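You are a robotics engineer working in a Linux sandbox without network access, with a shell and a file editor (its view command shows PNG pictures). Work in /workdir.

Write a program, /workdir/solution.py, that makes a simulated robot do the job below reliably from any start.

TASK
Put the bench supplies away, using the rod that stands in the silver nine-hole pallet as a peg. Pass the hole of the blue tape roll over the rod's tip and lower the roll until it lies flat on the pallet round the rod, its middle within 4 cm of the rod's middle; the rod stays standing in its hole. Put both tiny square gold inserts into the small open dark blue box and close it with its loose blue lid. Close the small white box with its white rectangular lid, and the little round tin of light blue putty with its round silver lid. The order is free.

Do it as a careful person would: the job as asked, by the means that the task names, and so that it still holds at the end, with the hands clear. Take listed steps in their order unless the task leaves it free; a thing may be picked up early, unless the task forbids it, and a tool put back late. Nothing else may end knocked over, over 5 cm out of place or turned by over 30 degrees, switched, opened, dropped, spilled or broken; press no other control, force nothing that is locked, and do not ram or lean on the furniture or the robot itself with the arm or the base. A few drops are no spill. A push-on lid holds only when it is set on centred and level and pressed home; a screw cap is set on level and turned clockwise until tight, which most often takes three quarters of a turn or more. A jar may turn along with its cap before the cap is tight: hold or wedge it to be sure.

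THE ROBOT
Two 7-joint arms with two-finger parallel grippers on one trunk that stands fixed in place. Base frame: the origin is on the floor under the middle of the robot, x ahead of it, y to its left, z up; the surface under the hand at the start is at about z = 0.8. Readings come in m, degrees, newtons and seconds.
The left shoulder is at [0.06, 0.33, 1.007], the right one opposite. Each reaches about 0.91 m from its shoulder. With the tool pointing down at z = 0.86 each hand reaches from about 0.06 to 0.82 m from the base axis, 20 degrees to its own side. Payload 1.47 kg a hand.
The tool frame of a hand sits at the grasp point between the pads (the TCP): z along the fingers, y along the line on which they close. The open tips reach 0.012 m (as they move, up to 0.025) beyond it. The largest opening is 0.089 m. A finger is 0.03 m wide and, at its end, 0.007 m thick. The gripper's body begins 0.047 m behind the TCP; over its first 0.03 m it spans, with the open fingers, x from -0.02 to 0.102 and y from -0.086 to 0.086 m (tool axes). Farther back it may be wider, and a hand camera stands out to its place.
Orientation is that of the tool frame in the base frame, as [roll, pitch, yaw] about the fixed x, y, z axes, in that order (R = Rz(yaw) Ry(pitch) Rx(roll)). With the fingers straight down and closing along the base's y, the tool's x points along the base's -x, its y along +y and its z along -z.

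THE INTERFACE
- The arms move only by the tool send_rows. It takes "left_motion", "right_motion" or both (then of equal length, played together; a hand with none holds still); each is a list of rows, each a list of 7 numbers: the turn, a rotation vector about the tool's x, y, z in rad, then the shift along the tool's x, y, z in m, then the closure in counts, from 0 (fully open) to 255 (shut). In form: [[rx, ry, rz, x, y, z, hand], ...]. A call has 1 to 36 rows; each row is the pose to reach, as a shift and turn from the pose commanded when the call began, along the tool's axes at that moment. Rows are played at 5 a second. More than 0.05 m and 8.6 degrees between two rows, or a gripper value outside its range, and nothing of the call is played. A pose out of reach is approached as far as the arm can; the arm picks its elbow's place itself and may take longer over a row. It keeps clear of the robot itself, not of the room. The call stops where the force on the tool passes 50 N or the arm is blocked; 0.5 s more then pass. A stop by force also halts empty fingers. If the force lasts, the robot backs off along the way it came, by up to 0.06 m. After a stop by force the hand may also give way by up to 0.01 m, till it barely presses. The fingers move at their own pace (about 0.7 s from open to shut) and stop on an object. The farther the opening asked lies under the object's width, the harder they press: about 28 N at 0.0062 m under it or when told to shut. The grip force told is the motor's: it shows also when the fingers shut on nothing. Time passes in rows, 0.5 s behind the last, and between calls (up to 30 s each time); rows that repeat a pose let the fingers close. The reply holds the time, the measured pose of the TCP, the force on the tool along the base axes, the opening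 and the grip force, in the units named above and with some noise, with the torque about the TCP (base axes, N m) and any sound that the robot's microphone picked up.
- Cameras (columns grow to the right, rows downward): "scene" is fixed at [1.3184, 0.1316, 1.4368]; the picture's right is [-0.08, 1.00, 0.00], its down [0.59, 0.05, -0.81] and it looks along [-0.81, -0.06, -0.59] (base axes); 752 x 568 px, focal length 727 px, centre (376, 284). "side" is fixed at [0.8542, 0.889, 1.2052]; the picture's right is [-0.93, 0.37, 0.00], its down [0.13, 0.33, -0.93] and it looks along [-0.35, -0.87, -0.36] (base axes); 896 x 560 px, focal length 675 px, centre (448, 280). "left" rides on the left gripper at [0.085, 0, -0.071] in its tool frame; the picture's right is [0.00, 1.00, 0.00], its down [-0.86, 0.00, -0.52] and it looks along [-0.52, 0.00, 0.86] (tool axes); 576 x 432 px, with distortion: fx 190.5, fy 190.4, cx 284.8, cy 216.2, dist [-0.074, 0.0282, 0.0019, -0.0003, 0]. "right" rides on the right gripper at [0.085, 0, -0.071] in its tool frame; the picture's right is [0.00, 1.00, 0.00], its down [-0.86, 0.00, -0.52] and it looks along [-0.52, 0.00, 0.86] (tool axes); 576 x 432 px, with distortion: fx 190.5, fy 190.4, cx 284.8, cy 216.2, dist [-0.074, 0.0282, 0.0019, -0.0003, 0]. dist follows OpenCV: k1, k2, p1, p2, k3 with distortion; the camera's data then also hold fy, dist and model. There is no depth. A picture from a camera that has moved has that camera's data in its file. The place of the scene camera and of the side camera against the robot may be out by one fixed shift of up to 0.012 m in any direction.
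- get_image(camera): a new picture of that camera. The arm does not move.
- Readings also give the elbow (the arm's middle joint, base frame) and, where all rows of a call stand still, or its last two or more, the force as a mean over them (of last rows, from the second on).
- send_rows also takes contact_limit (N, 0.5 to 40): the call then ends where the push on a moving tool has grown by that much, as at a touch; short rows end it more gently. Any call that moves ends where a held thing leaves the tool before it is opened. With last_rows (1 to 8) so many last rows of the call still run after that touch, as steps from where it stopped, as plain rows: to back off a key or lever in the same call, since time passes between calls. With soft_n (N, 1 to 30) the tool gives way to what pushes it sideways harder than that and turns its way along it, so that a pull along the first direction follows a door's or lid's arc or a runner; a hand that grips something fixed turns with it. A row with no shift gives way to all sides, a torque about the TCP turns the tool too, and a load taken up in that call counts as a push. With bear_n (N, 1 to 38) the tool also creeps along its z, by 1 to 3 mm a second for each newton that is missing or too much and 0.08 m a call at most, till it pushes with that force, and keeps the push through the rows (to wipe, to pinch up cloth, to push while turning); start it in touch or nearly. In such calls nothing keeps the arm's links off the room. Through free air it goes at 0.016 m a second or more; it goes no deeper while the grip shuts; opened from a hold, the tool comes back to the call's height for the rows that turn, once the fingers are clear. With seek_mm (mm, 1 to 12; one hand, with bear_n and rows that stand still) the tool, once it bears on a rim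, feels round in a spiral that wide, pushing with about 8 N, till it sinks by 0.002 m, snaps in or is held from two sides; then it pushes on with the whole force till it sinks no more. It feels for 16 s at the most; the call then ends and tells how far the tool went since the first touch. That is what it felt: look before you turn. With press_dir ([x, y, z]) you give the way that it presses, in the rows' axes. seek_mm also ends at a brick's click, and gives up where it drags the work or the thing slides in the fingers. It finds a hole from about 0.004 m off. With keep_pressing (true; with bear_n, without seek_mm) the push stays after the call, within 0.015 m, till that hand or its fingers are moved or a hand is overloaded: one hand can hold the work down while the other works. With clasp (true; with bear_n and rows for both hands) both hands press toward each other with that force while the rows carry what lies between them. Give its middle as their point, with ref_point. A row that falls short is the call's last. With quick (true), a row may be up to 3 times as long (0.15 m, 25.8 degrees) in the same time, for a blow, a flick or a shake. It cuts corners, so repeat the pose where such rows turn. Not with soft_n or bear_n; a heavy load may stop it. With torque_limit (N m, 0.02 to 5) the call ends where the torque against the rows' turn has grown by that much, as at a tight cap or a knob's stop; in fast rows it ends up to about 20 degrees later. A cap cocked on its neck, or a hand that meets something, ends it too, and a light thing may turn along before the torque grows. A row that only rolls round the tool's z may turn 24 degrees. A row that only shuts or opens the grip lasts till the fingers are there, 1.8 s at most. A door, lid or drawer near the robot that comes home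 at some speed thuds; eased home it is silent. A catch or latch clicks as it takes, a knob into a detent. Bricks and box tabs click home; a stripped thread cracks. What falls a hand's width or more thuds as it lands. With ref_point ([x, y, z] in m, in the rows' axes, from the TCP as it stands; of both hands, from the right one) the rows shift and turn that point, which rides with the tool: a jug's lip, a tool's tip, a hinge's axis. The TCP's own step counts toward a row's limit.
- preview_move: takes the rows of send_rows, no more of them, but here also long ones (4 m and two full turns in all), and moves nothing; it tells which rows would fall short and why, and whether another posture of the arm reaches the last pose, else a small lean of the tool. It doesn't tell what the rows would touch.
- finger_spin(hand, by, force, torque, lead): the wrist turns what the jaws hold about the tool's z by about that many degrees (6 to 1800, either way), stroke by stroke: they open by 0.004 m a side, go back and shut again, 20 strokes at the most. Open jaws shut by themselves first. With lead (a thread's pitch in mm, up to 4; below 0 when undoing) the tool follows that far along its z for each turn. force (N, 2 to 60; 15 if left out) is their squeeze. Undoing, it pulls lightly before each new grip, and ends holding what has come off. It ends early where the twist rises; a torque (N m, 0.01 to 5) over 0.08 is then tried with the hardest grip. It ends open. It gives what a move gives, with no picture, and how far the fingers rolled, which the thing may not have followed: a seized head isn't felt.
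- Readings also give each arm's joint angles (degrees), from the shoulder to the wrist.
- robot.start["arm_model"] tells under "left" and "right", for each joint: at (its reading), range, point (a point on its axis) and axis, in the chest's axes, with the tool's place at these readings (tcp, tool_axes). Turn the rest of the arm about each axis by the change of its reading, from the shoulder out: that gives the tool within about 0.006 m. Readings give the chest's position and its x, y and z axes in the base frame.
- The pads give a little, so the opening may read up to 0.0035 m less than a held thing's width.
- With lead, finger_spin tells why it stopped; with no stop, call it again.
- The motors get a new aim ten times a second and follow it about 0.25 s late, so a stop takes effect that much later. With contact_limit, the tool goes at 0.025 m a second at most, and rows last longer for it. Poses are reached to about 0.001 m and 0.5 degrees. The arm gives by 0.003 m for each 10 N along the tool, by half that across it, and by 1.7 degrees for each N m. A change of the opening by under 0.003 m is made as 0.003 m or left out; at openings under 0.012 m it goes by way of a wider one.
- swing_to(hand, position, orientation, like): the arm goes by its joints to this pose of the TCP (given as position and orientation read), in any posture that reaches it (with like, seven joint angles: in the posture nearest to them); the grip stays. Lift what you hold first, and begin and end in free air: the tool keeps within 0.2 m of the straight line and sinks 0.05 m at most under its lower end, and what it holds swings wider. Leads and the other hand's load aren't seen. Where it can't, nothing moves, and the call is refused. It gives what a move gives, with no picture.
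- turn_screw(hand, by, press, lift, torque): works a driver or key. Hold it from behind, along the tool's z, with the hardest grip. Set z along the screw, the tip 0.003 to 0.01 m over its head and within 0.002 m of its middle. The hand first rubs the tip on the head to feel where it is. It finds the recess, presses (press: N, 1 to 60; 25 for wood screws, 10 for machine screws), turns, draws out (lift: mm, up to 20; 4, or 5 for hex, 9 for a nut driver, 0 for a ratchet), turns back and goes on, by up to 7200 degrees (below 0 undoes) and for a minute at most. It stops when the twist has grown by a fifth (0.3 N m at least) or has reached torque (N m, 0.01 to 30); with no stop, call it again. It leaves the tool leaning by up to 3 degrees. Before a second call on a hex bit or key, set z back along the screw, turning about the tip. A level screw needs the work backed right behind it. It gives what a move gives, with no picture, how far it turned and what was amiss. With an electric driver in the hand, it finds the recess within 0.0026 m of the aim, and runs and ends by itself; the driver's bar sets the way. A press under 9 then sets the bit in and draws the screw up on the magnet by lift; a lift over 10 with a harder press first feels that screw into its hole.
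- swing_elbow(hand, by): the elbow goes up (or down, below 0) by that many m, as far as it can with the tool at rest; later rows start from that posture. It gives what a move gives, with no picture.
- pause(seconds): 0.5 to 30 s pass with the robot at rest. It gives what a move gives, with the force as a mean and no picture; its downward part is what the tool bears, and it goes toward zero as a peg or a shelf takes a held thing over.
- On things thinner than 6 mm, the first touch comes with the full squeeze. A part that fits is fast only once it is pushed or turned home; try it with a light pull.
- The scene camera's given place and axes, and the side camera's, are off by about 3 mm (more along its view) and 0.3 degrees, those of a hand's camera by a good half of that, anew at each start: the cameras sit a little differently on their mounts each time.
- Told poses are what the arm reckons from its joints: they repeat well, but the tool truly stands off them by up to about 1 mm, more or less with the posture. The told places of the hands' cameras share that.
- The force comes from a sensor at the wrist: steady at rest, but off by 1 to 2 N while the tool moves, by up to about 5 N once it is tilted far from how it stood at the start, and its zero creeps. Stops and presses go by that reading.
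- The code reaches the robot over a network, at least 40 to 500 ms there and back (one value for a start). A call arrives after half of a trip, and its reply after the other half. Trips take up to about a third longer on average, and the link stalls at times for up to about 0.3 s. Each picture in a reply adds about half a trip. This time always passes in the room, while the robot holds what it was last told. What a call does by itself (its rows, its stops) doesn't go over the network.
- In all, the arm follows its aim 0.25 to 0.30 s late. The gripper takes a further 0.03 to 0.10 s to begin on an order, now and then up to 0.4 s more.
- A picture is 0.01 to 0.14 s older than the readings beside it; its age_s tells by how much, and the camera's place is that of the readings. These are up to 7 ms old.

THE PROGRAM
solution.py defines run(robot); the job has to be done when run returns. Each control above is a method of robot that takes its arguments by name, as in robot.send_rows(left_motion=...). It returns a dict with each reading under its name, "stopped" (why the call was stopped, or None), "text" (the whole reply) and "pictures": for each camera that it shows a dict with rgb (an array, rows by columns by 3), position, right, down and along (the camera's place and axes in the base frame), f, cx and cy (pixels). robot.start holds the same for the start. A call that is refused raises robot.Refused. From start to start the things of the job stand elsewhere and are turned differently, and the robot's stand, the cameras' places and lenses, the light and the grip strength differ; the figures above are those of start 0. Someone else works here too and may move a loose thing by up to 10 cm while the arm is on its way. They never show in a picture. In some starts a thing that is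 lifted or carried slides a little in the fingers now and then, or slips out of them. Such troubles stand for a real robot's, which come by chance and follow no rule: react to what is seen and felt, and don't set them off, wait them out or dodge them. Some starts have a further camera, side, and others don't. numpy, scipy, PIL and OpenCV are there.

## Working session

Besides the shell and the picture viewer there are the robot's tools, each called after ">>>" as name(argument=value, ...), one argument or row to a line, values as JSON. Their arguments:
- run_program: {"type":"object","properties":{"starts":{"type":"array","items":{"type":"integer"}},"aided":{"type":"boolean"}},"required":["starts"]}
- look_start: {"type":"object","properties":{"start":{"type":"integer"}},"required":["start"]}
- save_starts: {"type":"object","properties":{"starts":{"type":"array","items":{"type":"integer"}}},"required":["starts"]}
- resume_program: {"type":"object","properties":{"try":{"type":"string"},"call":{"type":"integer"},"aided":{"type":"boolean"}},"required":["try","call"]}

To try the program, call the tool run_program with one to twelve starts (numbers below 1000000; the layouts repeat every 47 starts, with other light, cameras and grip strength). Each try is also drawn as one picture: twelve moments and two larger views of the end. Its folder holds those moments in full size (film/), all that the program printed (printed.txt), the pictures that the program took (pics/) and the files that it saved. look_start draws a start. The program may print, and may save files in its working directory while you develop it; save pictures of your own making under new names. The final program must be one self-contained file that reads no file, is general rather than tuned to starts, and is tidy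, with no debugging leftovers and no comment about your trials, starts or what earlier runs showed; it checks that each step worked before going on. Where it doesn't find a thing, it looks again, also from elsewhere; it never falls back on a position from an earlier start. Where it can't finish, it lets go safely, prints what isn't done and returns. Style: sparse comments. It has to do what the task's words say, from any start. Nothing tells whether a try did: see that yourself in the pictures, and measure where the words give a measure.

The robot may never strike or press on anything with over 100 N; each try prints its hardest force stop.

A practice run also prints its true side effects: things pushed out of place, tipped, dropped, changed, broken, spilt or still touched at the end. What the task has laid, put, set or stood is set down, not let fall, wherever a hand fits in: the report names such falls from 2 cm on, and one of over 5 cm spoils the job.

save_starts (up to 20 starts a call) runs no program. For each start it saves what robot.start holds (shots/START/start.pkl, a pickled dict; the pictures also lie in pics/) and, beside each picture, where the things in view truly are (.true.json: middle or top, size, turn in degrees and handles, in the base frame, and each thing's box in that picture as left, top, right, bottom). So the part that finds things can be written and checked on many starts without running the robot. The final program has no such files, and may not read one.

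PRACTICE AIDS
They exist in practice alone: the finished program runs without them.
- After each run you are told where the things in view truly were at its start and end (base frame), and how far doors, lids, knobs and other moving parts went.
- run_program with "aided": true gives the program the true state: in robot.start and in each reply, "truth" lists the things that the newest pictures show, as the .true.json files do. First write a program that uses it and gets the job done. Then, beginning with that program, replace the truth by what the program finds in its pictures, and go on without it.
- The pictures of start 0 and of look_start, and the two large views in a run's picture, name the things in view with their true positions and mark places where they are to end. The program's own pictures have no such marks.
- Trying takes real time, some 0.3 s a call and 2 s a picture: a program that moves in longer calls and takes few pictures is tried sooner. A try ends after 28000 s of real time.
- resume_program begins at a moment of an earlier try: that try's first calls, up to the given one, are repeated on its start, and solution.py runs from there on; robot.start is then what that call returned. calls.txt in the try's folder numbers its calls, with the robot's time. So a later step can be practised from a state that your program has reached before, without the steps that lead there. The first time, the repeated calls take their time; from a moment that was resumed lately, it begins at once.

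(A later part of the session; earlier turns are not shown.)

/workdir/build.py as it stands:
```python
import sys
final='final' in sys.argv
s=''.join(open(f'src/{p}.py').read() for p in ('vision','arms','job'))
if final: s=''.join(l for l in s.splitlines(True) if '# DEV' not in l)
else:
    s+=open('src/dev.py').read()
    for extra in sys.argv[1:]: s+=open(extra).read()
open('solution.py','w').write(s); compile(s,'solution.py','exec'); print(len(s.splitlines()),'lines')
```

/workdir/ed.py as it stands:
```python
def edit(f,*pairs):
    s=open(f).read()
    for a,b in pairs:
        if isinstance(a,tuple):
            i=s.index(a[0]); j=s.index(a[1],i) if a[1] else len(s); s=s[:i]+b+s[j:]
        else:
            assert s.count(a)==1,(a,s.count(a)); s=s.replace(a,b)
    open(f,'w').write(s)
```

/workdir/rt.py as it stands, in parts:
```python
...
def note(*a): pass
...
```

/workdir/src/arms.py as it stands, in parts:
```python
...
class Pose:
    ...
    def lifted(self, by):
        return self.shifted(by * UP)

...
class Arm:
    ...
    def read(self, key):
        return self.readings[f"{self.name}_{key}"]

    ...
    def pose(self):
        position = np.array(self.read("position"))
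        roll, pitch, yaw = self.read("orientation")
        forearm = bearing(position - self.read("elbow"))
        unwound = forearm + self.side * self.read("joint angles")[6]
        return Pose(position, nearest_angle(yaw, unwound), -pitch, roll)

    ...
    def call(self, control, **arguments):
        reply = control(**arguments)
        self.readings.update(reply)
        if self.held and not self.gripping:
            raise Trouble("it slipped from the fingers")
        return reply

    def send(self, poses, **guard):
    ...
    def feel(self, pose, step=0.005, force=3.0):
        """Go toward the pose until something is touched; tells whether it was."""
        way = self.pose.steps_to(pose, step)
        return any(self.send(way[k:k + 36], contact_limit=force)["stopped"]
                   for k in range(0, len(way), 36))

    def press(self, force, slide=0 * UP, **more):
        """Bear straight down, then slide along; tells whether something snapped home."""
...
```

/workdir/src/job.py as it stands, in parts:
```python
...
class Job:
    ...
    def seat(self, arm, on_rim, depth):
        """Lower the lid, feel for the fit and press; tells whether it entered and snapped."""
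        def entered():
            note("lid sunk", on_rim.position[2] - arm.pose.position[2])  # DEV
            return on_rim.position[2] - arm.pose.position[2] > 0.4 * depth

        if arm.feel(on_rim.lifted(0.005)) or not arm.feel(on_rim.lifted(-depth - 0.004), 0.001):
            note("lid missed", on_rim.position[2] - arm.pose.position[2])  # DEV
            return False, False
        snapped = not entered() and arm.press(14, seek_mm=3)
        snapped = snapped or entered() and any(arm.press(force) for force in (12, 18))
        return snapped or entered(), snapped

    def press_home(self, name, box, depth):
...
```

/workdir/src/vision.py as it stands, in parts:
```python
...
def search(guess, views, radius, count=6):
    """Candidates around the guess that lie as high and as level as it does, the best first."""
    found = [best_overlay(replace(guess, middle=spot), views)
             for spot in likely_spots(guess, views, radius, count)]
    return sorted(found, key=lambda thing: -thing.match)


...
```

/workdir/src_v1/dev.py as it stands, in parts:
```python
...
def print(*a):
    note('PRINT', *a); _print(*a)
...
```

```bash
cd /workdir && python3 - <<'E'
import glob,re,pickle
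out=[]
for d in sorted(glob.glob('runs/0[12]*/notes.txt')):
    L=open(d).read().splitlines(); t=None
    for i,l in enumerate(L):
        m=re.search(r'place (white|blue|putty)',l)
        if m: t=m[1][0]
        if 'seek_mm' in l and 'lid sunk' in L[i-1] and 'lid sunk' in L[i+1]:
            a,b=float(L[i-1].split()[-1])*1e3,float(L[i+1].split()[-1])*1e3
            nxt=[x for x in L[i+2:i+8] if 'DONE' in x or 'place' in x or 'moved' in x or 'press home' in x][:1]
            if b<6 and t!='p' or b<2.5: out.append((t,round(b,1),round(a,1),' '.join(nxt[0].split()[2:3]+(nxt[0].split()[-1:] if 'moved' in nxt[0] else [])) if nxt else ''))
print('; '.join(' '.join(map(str,o)) for o in sorted(out)))
A=pickle.load(open('runs/025_start70/all.pkl','rb'))
print([(n,r['left_finger_gap'],r['left_finger_force']) for n,r in A if 53<=n<=57])
E
```

```text
b -2.2 -2.5 place; b -1.3 -1.6 moved .0103; b -1.0 -1.1 moved .0116; b -0.7 -1.0 moved .0108; b -0.4 -0.8 moved .0076; b -0.2 -0.7 place; b -0.1 -0.4 moved .0088; b 0.1 -0.5 ; b 0.4 -0.4 moved .0050; b 0.6 -0.1 place; b 1.1 0.0 place; b 1.3 1.0 place; b 1.5 1.3 place; b 1.8 1.4 moved .0051; b 2.1 0.9 place; b 2.5 1.5 place; b 3.2 0.6 moved .0159; b 4.3 1.1 DONE; p 0.0 -0.3 place; w 0.6 -0.6 place; w 0.8 0.6 place; w 1.2 0.5 place; w 5.6 -0.4 DONE
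[(53, 0.0568, 24.0), (55, 0.0304, 3.5), (56, 0.0, 18.9), (57, 0.0, 19.0)]
```

```bash
cd /workdir && python3 - <<'E'
from ed import edit
edit('src/arms.py',
('''        self.readings.update(reply)
        if self.held and not self.gripping:
''','''        self.readings.update(reply)
        if "left the tool" in str(reply["stopped"]):
            self.readings.update(self.robot.pause(seconds=1))
        if self.held and not self.gripping:
'''))
edit('src/job.py',
(("        def entered():","        if arm.feel(on_rim.lifted(0.005))"),'''        def sunk():
            note("lid sunk", on_rim.position[2] - arm.pose.position[2])  # DEV
            return (on_rim.position[2] - arm.pose.position[2]) / depth

'''),
('''        snapped = not entered() and arm.press(14, seek_mm=3)
        snapped = snapped or entered() and any(arm.press(force) for force in (12, 18))
        return snapped or entered(), snapped
''','''        snapped = sunk() < 0.4 and arm.press(14, seek_mm=3)
        snapped = snapped or sunk() > 0.28 and any(arm.press(force) for force in (12, 18))
        return snapped or sunk() > 0.4, snapped
'''))
E
python3 build.py; rm -rf src_v2; cp -r src src_v2
```

```text
1710 lines
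```

>>> run_program(
  starts=[71,72,73,74,75,76,77,94],
  aided=true,
)

```text
start 71: the program ran to its end; ended at 364 s after 223 calls; force stops 0; side effects: none; picture: runs/026_start71/film.png
truly, at the start (base frame, m): masking tape middle [0.583, -0.012, 0.812], turned 4.0 degrees; aluminium rod pallet middle [0.643, -0.351, 0.833], turned -51.0 degrees; square carbide insert middle [0.656, 0.252, 0.802], turned -80.0 degrees; insert box middle [0.737, 0.313, 0.823], turned 72.0 degrees; square carbide insert middle [0.749, 0.038, 0.802], turned -32.0 degrees; label box middle [0.552, 0.221, 0.822], turned -8.0 degrees; putty tin middle [0.41, -0.083, 0.806], turned -24.0 degrees; insert box lid middle [0.42, 0.285, 0.806], turned 180.0 degrees; label box lid middle [0.42, 0.155, 0.806], turned 180.0 degrees; putty tin lid middle [0.42, 0.025, 0.803], turned 180.0 degrees; felt oiling block middle [0.44, 0.5, 0.812], turned -165.0 degrees; ruby tipped master pin middle [0.43, -0.38, 0.852], turned 180.0 degrees; carbide rod blank middle [0.587, -0.348, 0.894], turned -51.0 degrees; master pin stand middle [0.43, -0.38, 0.82], turned 180.0 degrees
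truly, at the end (base frame, m): masking tape middle [0.595, -0.334, 0.877], turned -112.0 degrees; aluminium rod pallet middle [0.643, -0.351, 0.833], turned -51.0 degrees; square carbide insert middle [0.753, 0.317, 0.808], turned -138.0 degrees; insert box middle [0.738, 0.313, 0.823], turned 72.0 degrees; square carbide insert middle [0.737, 0.313, 0.804], turned -167.0 degrees; label box middle [0.553, 0.221, 0.822], turned -8.0 degrees; putty tin middle [0.411, -0.082, 0.806], turned -26.0 degrees; carbide rod blank middle [0.587, -0.348, 0.894], turned -51.0 degrees; ruby tipped master pin middle [0.43, -0.38, 0.852], turned 180.0 degrees; machine hatch door middle [0.44, -0.546, 1.366], slid to 0.0 (shut 0.0, open 0.37); master pin stand middle [0.43, -0.38, 0.82], turned 180.0 degrees; label box lid middle [0.553, 0.221, 0.84], turned 172.0 degrees; felt oiling block middle [0.44, 0.5, 0.812], turned -165.0 degrees; measuring spindle middle [0.4, -0.72, 1.124], turned to 0.0 degrees (shut 0.0, open 360.0); putty tin lid middle [0.411, -0.082, 0.81], turned 177.0 degrees; insert box lid middle [0.738, 0.313, 0.843], turned -108.0 degrees
truly, parts that move: machine hatch door slides from 0 (shut) to 370 (open) mm: 0 at the start, 0 to 0 on the way, 0 at the end; measuring spindle turns from 0 (shut) to 360 (open) degrees: 0 at the start, 0 to 0 on the way, 0 at the end; demagnetiser lid turns from 0 (shut) to 105 (open) degrees: -0 at the start, -0 to -0 on the way, -0 at the end; spare key turns from 0 (shut) to 360 (open) degrees: 0 at the start, 0 to 0 on the way, 0 at the end; log-in key turns from 0 (shut) to 90 (open) degrees: 90 at the start, 90 to 90 on the way, 90 at the end; measure start button slides from 0 (shut) to 3 (open) mm: -0 at the start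, -0 to -0 on the way, -0 at the end
first insert: the first insert is not between the fingers
second insert: it slipped from the fingers
All is put away.

start 72: the program ran to its end; ended at 373 s after 194 calls; force stops 0; side effects: none; picture: runs/026_start72/film.png
truly, at the start (base frame, m): masking tape middle [0.677, 0.09, 0.812], turned 172.0 degrees; aluminium rod pallet middle [0.477, -0.088, 0.833], turned -4.0 degrees; square carbide insert middle [0.608, 0.399, 0.802], turned -131.0 degrees; insert box middle [0.619, 0.212, 0.823], turned -50.0 degrees; square carbide insert middle [0.682, 0.224, 0.802], turned -144.0 degrees; label box middle [0.611, 0.316, 0.822], turned -103.0 degrees; putty tin middle [0.454, 0.037, 0.806], turned 9.0 degrees; carbide rod blank middle [0.437, -0.127, 0.894], turned -4.0 degrees; felt oiling block middle [0.49, 0.5, 0.812], turned -165.0 degrees; insert box lid middle [0.47, 0.348, 0.806], turned 180.0 degrees; putty tin lid middle [0.47, 0.088, 0.803], turned 180.0 degrees; rubber stamp middle [0.5, 0.65, 0.839], turned -100.0 degrees; label box lid middle [0.47, 0.218, 0.806], turned 180.0 degrees; bench brush middle [0.717, 0.597, 0.822], turned -160.0 degrees; ruby tipped master pin middle [0.48, -0.38, 0.852], turned 180.0 degrees; master pin stand middle [0.48, -0.38, 0.82], turned 180.0 degrees
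truly, at the end (base frame, m): masking tape middle [0.441, -0.112, 0.877], turned 133.0 degrees; aluminium rod pallet middle [0.477, -0.088, 0.833], turned -4.0 degrees; square carbide insert middle [0.615, 0.212, 0.804], turned 146.0 degrees; insert box middle [0.621, 0.211, 0.823], turned -50.0 degrees; square carbide insert middle [0.619, 0.211, 0.809], turned 157.0 degrees; label box middle [0.613, 0.316, 0.822], turned -104.0 degrees; putty tin middle [0.454, 0.041, 0.806], turned 18.0 degrees; ruby tipped master pin middle [0.48, -0.38, 0.852], turned 180.0 degrees; carbide rod blank middle [0.437, -0.127, 0.894], turned -4.0 degrees; machine hatch door middle [0.49, -0.546, 1.366], slid to 0.0 (shut 0.0, open 0.37); master pin stand middle [0.48, -0.38, 0.82], turned 180.0 degrees; label box lid middle [0.613, 0.316, 0.84], turned -104.0 degrees; insert box lid middle [0.621, 0.211, 0.843], turned 130.0 degrees; felt oiling block middle [0.49, 0.5, 0.812], turned -165.0 degrees; putty tin lid middle [0.454, 0.041, 0.81], turned -160.0 degrees
truly, parts that move: ink pad lid turns from 0 (shut) to 180 (open) degrees: 180 at the start, 180 to 180 on the way, 180 at the end; machine hatch door slides from 0 (shut) to 370 (open) mm: 0 at the start, 0 to 0 on the way, 0 at the end
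All is put away.

start 73: the program ran to its end; ended at 368 s after 204 calls; force stops 0; side effects: none; picture: runs/026_start73/film.png
truly, at the start (base frame, m): masking tape middle [0.683, -0.227, 0.812], turned -56.0 degrees; aluminium rod pallet middle [0.401, -0.32, 0.833], turned -136.0 degrees; square carbide insert middle [0.633, 0.276, 0.802], turned 2.0 degrees; insert box middle [0.506, 0.245, 0.823], turned -164.0 degrees; square carbide insert middle [0.514, 0.075, 0.802], turned 83.0 degrees; label box middle [0.567, -0.041, 0.822], turned 178.0 degrees; putty tin middle [0.356, -0.089, 0.806], turned 167.0 degrees; ruby tipped master pin middle [0.38, -0.48, 0.852], turned 180.0 degrees; insert box lid middle [0.37, 0.225, 0.806], turned 180.0 degrees; master pin stand middle [0.38, -0.48, 0.82], turned 180.0 degrees; felt oiling block middle [0.39, 0.4, 0.812], turned -165.0 degrees; label box lid middle [0.37, 0.095, 0.806], turned 180.0 degrees; machine hatch door middle [0.39, -0.646, 1.366], slid to 0.0 (shut 0.0, open 0.37); measuring spindle middle [0.35, -0.82, 1.124], turned to 0.0 degrees (shut 0.0, open 360.0); carbide rod blank middle [0.398, -0.264, 0.894], turned -136.0 degrees; rubber stamp middle [0.4, 0.55, 0.839], turned -100.0 degrees
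truly, at the end (base frame, m): masking tape middle [0.382, -0.269, 0.877], turned -54.0 degrees; aluminium rod pallet middle [0.401, -0.32, 0.833], turned -136.0 degrees; square carbide insert middle [0.491, 0.248, 0.804], turned 17.0 degrees; insert box middle [0.502, 0.236, 0.823], turned -160.0 degrees; square carbide insert middle [0.496, 0.233, 0.804], turned 106.0 degrees; label box middle [0.569, -0.043, 0.822], turned 178.0 degrees; putty tin middle [0.354, -0.087, 0.806], turned 168.0 degrees; carbide rod blank middle [0.398, -0.264, 0.894], turned -136.0 degrees; insert box lid middle [0.502, 0.236, 0.843], turned -160.0 degrees; ruby tipped master pin middle [0.38, -0.48, 0.852], turned 180.0 degrees; felt oiling block middle [0.39, 0.4, 0.812], turned -165.0 degrees; master pin stand middle [0.38, -0.48, 0.82], turned 180.0 degrees; machine hatch door middle [0.39, -0.646, 1.366], slid to 0.0 (shut 0.0, open 0.37); bench brush middle [0.617, 0.497, 0.822], turned -160.0 degrees; putty tin lid middle [0.354, -0.087, 0.81], turned -180.0 degrees; label box lid middle [0.569, -0.043, 0.84], turned 178.0 degrees
truly, parts that move: machine hatch door slides from 0 (shut) to 370 (open) mm: 0 at the start, 0 to 0 on the way, 0 at the end; measuring spindle turns from 0 (shut) to 360 (open) degrees: 0 at the start, 0 to 0 on the way, 0 at the end; demagnetiser lid turns from 0 (shut) to 105 (open) degrees: -0 at the start, -0 to -0 on the way, -0 at the end; station power selector turns from 0 (shut) to 60 (open) degrees: 60 at the start, 60 to 60 on the way, 60 at the end
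All is put away.

start 74: the program ran to its end; ended at 292 s after 181 calls; force stops 0; side effects: none; picture: runs/026_start74/film.png
truly, at the start (base frame, m): masking tape middle [0.65, -0.097, 0.812], turned -168.0 degrees; aluminium rod pallet middle [0.453, -0.064, 0.833], turned -158.0 degrees; square carbide insert middle [0.583, 0.319, 0.802], turned 142.0 degrees; insert box middle [0.595, 0.192, 0.823], turned 19.0 degrees; square carbide insert middle [0.727, 0.247, 0.802], turned -167.0 degrees; label box middle [0.571, 0.259, 0.822], turned 74.0 degrees; putty tin middle [0.513, 0.081, 0.806], turned -58.0 degrees; carbide rod blank middle [0.471, -0.011, 0.894], turned -158.0 degrees; putty tin lid middle [0.42, 0.104, 0.803], turned 180.0 degrees; insert box lid middle [0.42, 0.364, 0.806], turned 180.0 degrees; felt oiling block middle [0.44, 0.5, 0.812], turned -165.0 degrees; label box lid middle [0.42, 0.234, 0.806], turned 180.0 degrees; ruby tipped master pin middle [0.43, -0.38, 0.852], turned 180.0 degrees; rubber stamp middle [0.45, 0.65, 0.839], turned -100.0 degrees; master pin stand middle [0.43, -0.38, 0.82], turned 180.0 degrees; bench brush middle [0.667, 0.597, 0.822], turned -160.0 degrees
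truly, at the end (base frame, m): masking tape middle [0.457, -0.018, 0.877], turned -148.0 degrees; aluminium rod pallet middle [0.453, -0.064, 0.833], turned -158.0 degrees; square carbide insert middle [0.591, 0.199, 0.804], turned 155.0 degrees; insert box middle [0.596, 0.187, 0.823], turned 19.0 degrees; square carbide insert middle [0.593, 0.182, 0.804], turned -44.0 degrees; label box middle [0.572, 0.259, 0.822], turned 74.0 degrees; putty tin middle [0.515, 0.084, 0.806], turned -48.0 degrees; ruby tipped master pin middle [0.43, -0.38, 0.852], turned 180.0 degrees; machine hatch door middle [0.44, -0.546, 1.366], slid to 0.0 (shut 0.0, open 0.37); master pin stand middle [0.43, -0.38, 0.82], turned 180.0 degrees; label box lid middle [0.572, 0.259, 0.84], turned -106.0 degrees; felt oiling block middle [0.44, 0.5, 0.812], turned -165.0 degrees; insert box lid middle [0.596, 0.187, 0.843], turned 19.0 degrees; measuring spindle middle [0.4, -0.72, 1.124], turned to 0.0 degrees (shut 0.0, open 360.0); carbide rod blank middle [0.471, -0.011, 0.894], turned -158.0 degrees; putty tin lid middle [0.515, 0.084, 0.81], turned 164.0 degrees
truly, parts that move: machine hatch door slides from 0 (shut) to 370 (open) mm: 0 at the start, 0 to 0 on the way, 0 at the end; measuring spindle turns from 0 (shut) to 360 (open) degrees: 0 at the start, 0 to 0 on the way, 0 at the end; demagnetiser lid turns from 0 (shut) to 105 (open) degrees: -0 at the start, -0 to -0 on the way, -0 at the end; station power selector turns from 0 (shut) to 60 (open) degrees: 60 at the start, 60 to 60 on the way, 60 at the end; reset button slides from 0 (shut) to 4 (open) mm: -0 at the start, -0 to -0 on the way, -0 at the end
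All is put away.

start 75: the program ran to its end; ended at 281 s after 183 calls; force stops 0; side effects: none; picture: runs/026_start75/film.png
truly, at the start (base frame, m): masking tape middle [0.656, -0.081, 0.812], turned 51.0 degrees; aluminium rod pallet middle [0.465, -0.07, 0.833], turned -75.0 degrees; square carbide insert middle [0.38, 0.301, 0.802], turned 154.0 degrees; insert box middle [0.544, 0.307, 0.823], turned 96.0 degrees; square carbide insert middle [0.739, 0.391, 0.802], turned 44.0 degrees; label box middle [0.467, 0.395, 0.822], turned 41.0 degrees; putty tin middle [0.674, 0.19, 0.806], turned 65.0 degrees; felt oiling block middle [0.39, 0.5, 0.812], turned -165.0 degrees; carbide rod blank middle [0.415, -0.044, 0.894], turned -75.0 degrees; insert box lid middle [0.37, 0.352, 0.806], turned 180.0 degrees; rubber stamp middle [0.4, 0.65, 0.839], turned -100.0 degrees; bench brush middle [0.617, 0.597, 0.822], turned -160.0 degrees; putty tin lid middle [0.37, 0.092, 0.803], turned 180.0 degrees; label box lid middle [0.37, 0.222, 0.806], turned 180.0 degrees; ink pad lid middle [0.415, 0.777, 0.803], turned to 180.0 degrees (shut 0.0, open 180.0)
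truly, at the end (base frame, m): masking tape middle [0.412, -0.061, 0.877], turned 71.0 degrees; aluminium rod pallet middle [0.465, -0.07, 0.833], turned -75.0 degrees; square carbide insert middle [0.552, 0.306, 0.808], turned 114.0 degrees; insert box middle [0.545, 0.304, 0.823], turned 96.0 degrees; square carbide insert middle [0.534, 0.307, 0.804], turned 51.0 degrees; label box middle [0.467, 0.391, 0.822], turned 41.0 degrees; putty tin middle [0.676, 0.189, 0.806], turned 68.0 degrees; ruby tipped master pin middle [0.38, -0.38, 0.852], turned 180.0 degrees; label box lid middle [0.467, 0.391, 0.84], turned -139.0 degrees; machine hatch door middle [0.39, -0.546, 1.366], slid to 0.0 (shut 0.0, open 0.37); insert box lid middle [0.545, 0.304, 0.843], turned 96.0 degrees; master pin stand middle [0.38, -0.38, 0.82], turned 180.0 degrees; felt oiling block middle [0.39, 0.5, 0.812], turned -165.0 degrees; carbide rod blank middle [0.415, -0.044, 0.894], turned -75.0 degrees; bench brush middle [0.617, 0.597, 0.822], turned -160.0 degrees; putty tin lid middle [0.676, 0.189, 0.81], turned -156.0 degrees
truly, parts that move: ink pad lid turns from 0 (shut) to 180 (open) degrees: 180 at the start, 180 to 180 on the way, 180 at the end; machine hatch door slides from 0 (shut) to 370 (open) mm: 0 at the start, 0 to 0 on the way, 0 at the end; demagnetiser lid turns from 0 (shut) to 105 (open) degrees: -0 at the start, -0 to -0 on the way, -0 at the end
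All is put away.

start 76: the program ran to its end; ended at 561 s after 306 calls; force stops 0; side effects: none; picture: runs/026_start76/film.png
truly, at the start (base frame, m): masking tape middle [0.717, -0.058, 0.812], turned 101.0 degrees; aluminium rod pallet middle [0.537, -0.245, 0.833], turned -15.0 degrees; square carbide insert middle [0.477, 0.021, 0.802], turned 72.0 degrees; insert box middle [0.559, 0.028, 0.823], turned -97.0 degrees; square carbide insert middle [0.715, 0.027, 0.802], turned 158.0 degrees; label box middle [0.518, 0.198, 0.822], turned -5.0 degrees; putty tin middle [0.583, 0.143, 0.806], turned 133.0 degrees; ruby tipped master pin middle [0.43, -0.48, 0.852], turned 180.0 degrees; insert box lid middle [0.42, 0.207, 0.806], turned 180.0 degrees; master pin stand middle [0.43, -0.48, 0.82], turned 180.0 degrees; label box lid middle [0.42, 0.077, 0.806], turned 180.0 degrees; felt oiling block middle [0.44, 0.4, 0.812], turned -165.0 degrees; chuck jaw middle [0.4, -0.807, 1.145], slid to -0.0 (shut 0.0, open 0.003); measuring spindle middle [0.4, -0.82, 1.124], turned to 0.0 degrees (shut 0.0, open 360.0); carbide rod blank middle [0.49, -0.276, 0.894], turned -15.0 degrees; putty tin lid middle [0.42, -0.053, 0.803], turned 180.0 degrees
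truly, at the end (base frame, m): masking tape middle [0.488, -0.258, 0.877], turned 127.0 degrees; aluminium rod pallet middle [0.537, -0.245, 0.833], turned -15.0 degrees; square carbide insert middle [0.555, 0.023, 0.804], turned -98.0 degrees; insert box middle [0.562, 0.027, 0.823], turned -98.0 degrees; square carbide insert middle [0.577, 0.033, 0.808], turned 40.0 degrees; label box middle [0.519, 0.198, 0.822], turned -6.0 degrees; putty tin middle [0.585, 0.142, 0.806], turned 134.0 degrees; carbide rod blank middle [0.49, -0.276, 0.894], turned -15.0 degrees; ruby tipped master pin middle [0.43, -0.48, 0.852], turned 180.0 degrees; felt oiling block middle [0.44, 0.4, 0.812], turned -165.0 degrees; label box lid middle [0.519, 0.198, 0.84], turned 174.0 degrees; master pin stand middle [0.43, -0.48, 0.82], turned 180.0 degrees; machine hatch door middle [0.44, -0.646, 1.366], slid to 0.0 (shut 0.0, open 0.37); putty tin lid middle [0.585, 0.142, 0.81], turned -156.0 degrees; insert box lid middle [0.562, 0.027, 0.843], turned -98.0 degrees
truly, parts that move: chuck jaw slides from 0 (shut) to 3 (open) mm: -0 at the start, -0 to -0 on the way, -0 at the end; measuring spindle turns from 0 (shut) to 360 (open) degrees: 0 at the start, 0 to 0 on the way, 0 at the end; machine hatch door slides from 0 (shut) to 370 (open) mm: 0 at the start, 0 to 0 on the way, 0 at the end; demagnetiser lid turns from 0 (shut) to 105 (open) degrees: -0 at the start, -0 to -0 on the way, -0 at the end
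blue lid: it slipped from the fingers
tape roll: it slipped from the fingers
All is put away.

start 77: the program ran to its end; ended at 295 s after 171 calls; force stops 0; side effects: none; picture: runs/026_start77/film.png
truly, at the start (base frame, m): masking tape middle [0.556, -0.511, 0.812], turned 134.0 degrees; aluminium rod pallet middle [0.258, -0.651, 0.833], turned -161.0 degrees; square carbide insert middle [0.641, -0.453, 0.802], turned -134.0 degrees; insert box middle [0.572, -0.313, 0.823], turned -2.0 degrees; square carbide insert middle [0.754, -0.478, 0.802], turned 47.0 degrees; label box middle [0.6, -0.177, 0.822], turned 1.0 degrees; putty tin middle [0.375, -0.448, 0.806], turned -51.0 degrees; carbide rod blank middle [0.279, -0.599, 0.894], turned -161.0 degrees; putty tin lid middle [0.339, -0.325, 0.803], turned 135.0 degrees; label box lid middle [0.431, -0.233, 0.806], turned 135.0 degrees; insert box lid middle [0.523, -0.141, 0.806], turned 135.0 degrees; steel setting block middle [0.629, -0.618, 0.811], turned 135.0 degrees
truly, at the end (base frame, m): masking tape middle [0.263, -0.596, 0.877], turned 155.0 degrees; aluminium rod pallet middle [0.258, -0.651, 0.833], turned -161.0 degrees; square carbide insert middle [0.576, -0.314, 0.804], turned -98.0 degrees; insert box middle [0.573, -0.313, 0.823], turned -2.0 degrees; square carbide insert middle [0.584, -0.314, 0.813], turned 89.0 degrees; label box middle [0.601, -0.177, 0.822], turned 1.0 degrees; putty tin middle [0.376, -0.446, 0.806], turned -52.0 degrees; insert box lid middle [0.573, -0.313, 0.843], turned 178.0 degrees; putty tin lid middle [0.376, -0.446, 0.81], turned 115.0 degrees; label box lid middle [0.601, -0.177, 0.84], turned -179.0 degrees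; carbide rod blank middle [0.279, -0.599, 0.894], turned -161.0 degrees
truly, parts that move: station power selector turns from 0 (shut) to 60 (open) degrees: 60 at the start, 60 to 60 on the way, 60 at the end; ink pad lid turns from 0 (shut) to 180 (open) degrees: 180 at the start, 180 to 180 on the way, 180 at the end; demagnetiser lid turns from 0 (shut) to 105 (open) degrees: -0 at the start, -0 to -0 on the way, -0 at the end
All is put away.

start 94: the program ran to its end; ended at 296 s after 179 calls; force stops 0; side effects: none; picture: runs/026_start94/film.png
truly, at the start (base frame, m): masking tape middle [0.782, -0.158, 0.812], turned -160.0 degrees; aluminium rod pallet middle [0.551, -0.108, 0.833], turned 166.0 degrees; square carbide insert middle [0.691, 0.277, 0.802], turned 114.0 degrees; insert box middle [0.628, 0.28, 0.823], turned 75.0 degrees; square carbide insert middle [0.825, 0.373, 0.802], turned -95.0 degrees; label box middle [0.602, 0.212, 0.822], turned 94.0 degrees; putty tin middle [0.545, 0.116, 0.806], turned 30.0 degrees; felt oiling block middle [0.49, 0.5, 0.812], turned -165.0 degrees; carbide rod blank middle [0.597, -0.076, 0.894], turned 166.0 degrees; insert box lid middle [0.47, 0.333, 0.806], turned 180.0 degrees; rubber stamp middle [0.5, 0.65, 0.839], turned -100.0 degrees; putty tin lid middle [0.47, 0.073, 0.803], turned 180.0 degrees; bench brush middle [0.717, 0.597, 0.822], turned -160.0 degrees; label box lid middle [0.47, 0.203, 0.806], turned 180.0 degrees; ink pad lid middle [0.515, 0.777, 0.803], turned to 180.0 degrees (shut 0.0, open 180.0); ruby tipped master pin middle [0.48, -0.38, 0.852], turned 180.0 degrees
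truly, at the end (base frame, m): masking tape middle [0.581, -0.074, 0.877], turned -158.0 degrees; aluminium rod pallet middle [0.551, -0.108, 0.833], turned 166.0 degrees; square carbide insert middle [0.629, 0.279, 0.804], turned 77.0 degrees; insert box middle [0.628, 0.28, 0.823], turned 75.0 degrees; square carbide insert middle [0.614, 0.279, 0.804], turned -109.0 degrees; label box middle [0.604, 0.211, 0.822], turned 94.0 degrees; putty tin middle [0.547, 0.115, 0.806], turned 32.0 degrees; ruby tipped master pin middle [0.48, -0.38, 0.852], turned 180.0 degrees; machine hatch door middle [0.49, -0.546, 1.366], slid to 0.0 (shut 0.0, open 0.37); master pin stand middle [0.48, -0.38, 0.82], turned 180.0 degrees; insert box lid middle [0.628, 0.28, 0.843], turned -105.0 degrees; label box lid middle [0.604, 0.211, 0.84], turned -86.0 degrees; felt oiling block middle [0.49, 0.5, 0.812], turned -165.0 degrees; measuring spindle middle [0.45, -0.72, 1.124], turned to 0.0 degrees (shut 0.0, open 360.0); carbide rod blank middle [0.597, -0.076, 0.894], turned 166.0 degrees; putty tin lid middle [0.547, 0.115, 0.81], turned -156.0 degrees
truly, parts that move: ink pad lid turns from 0 (shut) to 180 (open) degrees: 180 at the start, 180 to 180 on the way, 180 at the end; machine hatch door slides from 0 (shut) to 370 (open) mm: 0 at the start, 0 to 0 on the way, 0 at the end; measuring spindle turns from 0 (shut) to 360 (open) degrees: 0 at the start, 0 to 0 on the way, 0 at the end; station power selector turns from 0 (shut) to 60 (open) degrees: 60 at the start, 60 to 60 on the way, 60 at the end; demag button slides from 0 (shut) to 4 (open) mm: -0 at the start, -0 to -0 on the way, -0 at the end
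All is put away.
```

```bash
cd /workdir && python3 sq.py 026
```

```text
start71 <white> <tin> 93: first insert is not between fingers 97:moved first insert .0981 <first> 133:slip <second> <blue> <tape> end 223 363.7s elbow -.3679
start72 <white> s <tin> <first> <second> <blue> <tape> end 194 372.6s elbow -.3343
start73 s <white> s <tin> refit <first> <second> s s s <blue> refit <tape> end 204 368.0s elbow -.4039
start74 <white> s <tin> refit <first> <second> s <blue> <tape> end 181 291.8s elbow -.3701
start75 s <white> <tin> <first> 107:moved second insert .0683 <second> <blue> <tape> end 183 281.4s elbow -.3561
start76 <white> <tin> <first> <second> 146:slip 166:touch top blue lid 20 -.00 gt58/-122 gt36/-54 219:touch top blue lid 20 -.00 s <blue> 263:slip <tape> end 306 561.1s elbow -.5340
start77 <white> s <tin> refit <first> <second> <blue> <tape> end 171 294.7s elbow -.3741
start94 <white> <tin> <first> <second> <blue> <tape> end 179 296.2s elbow -.3491
```

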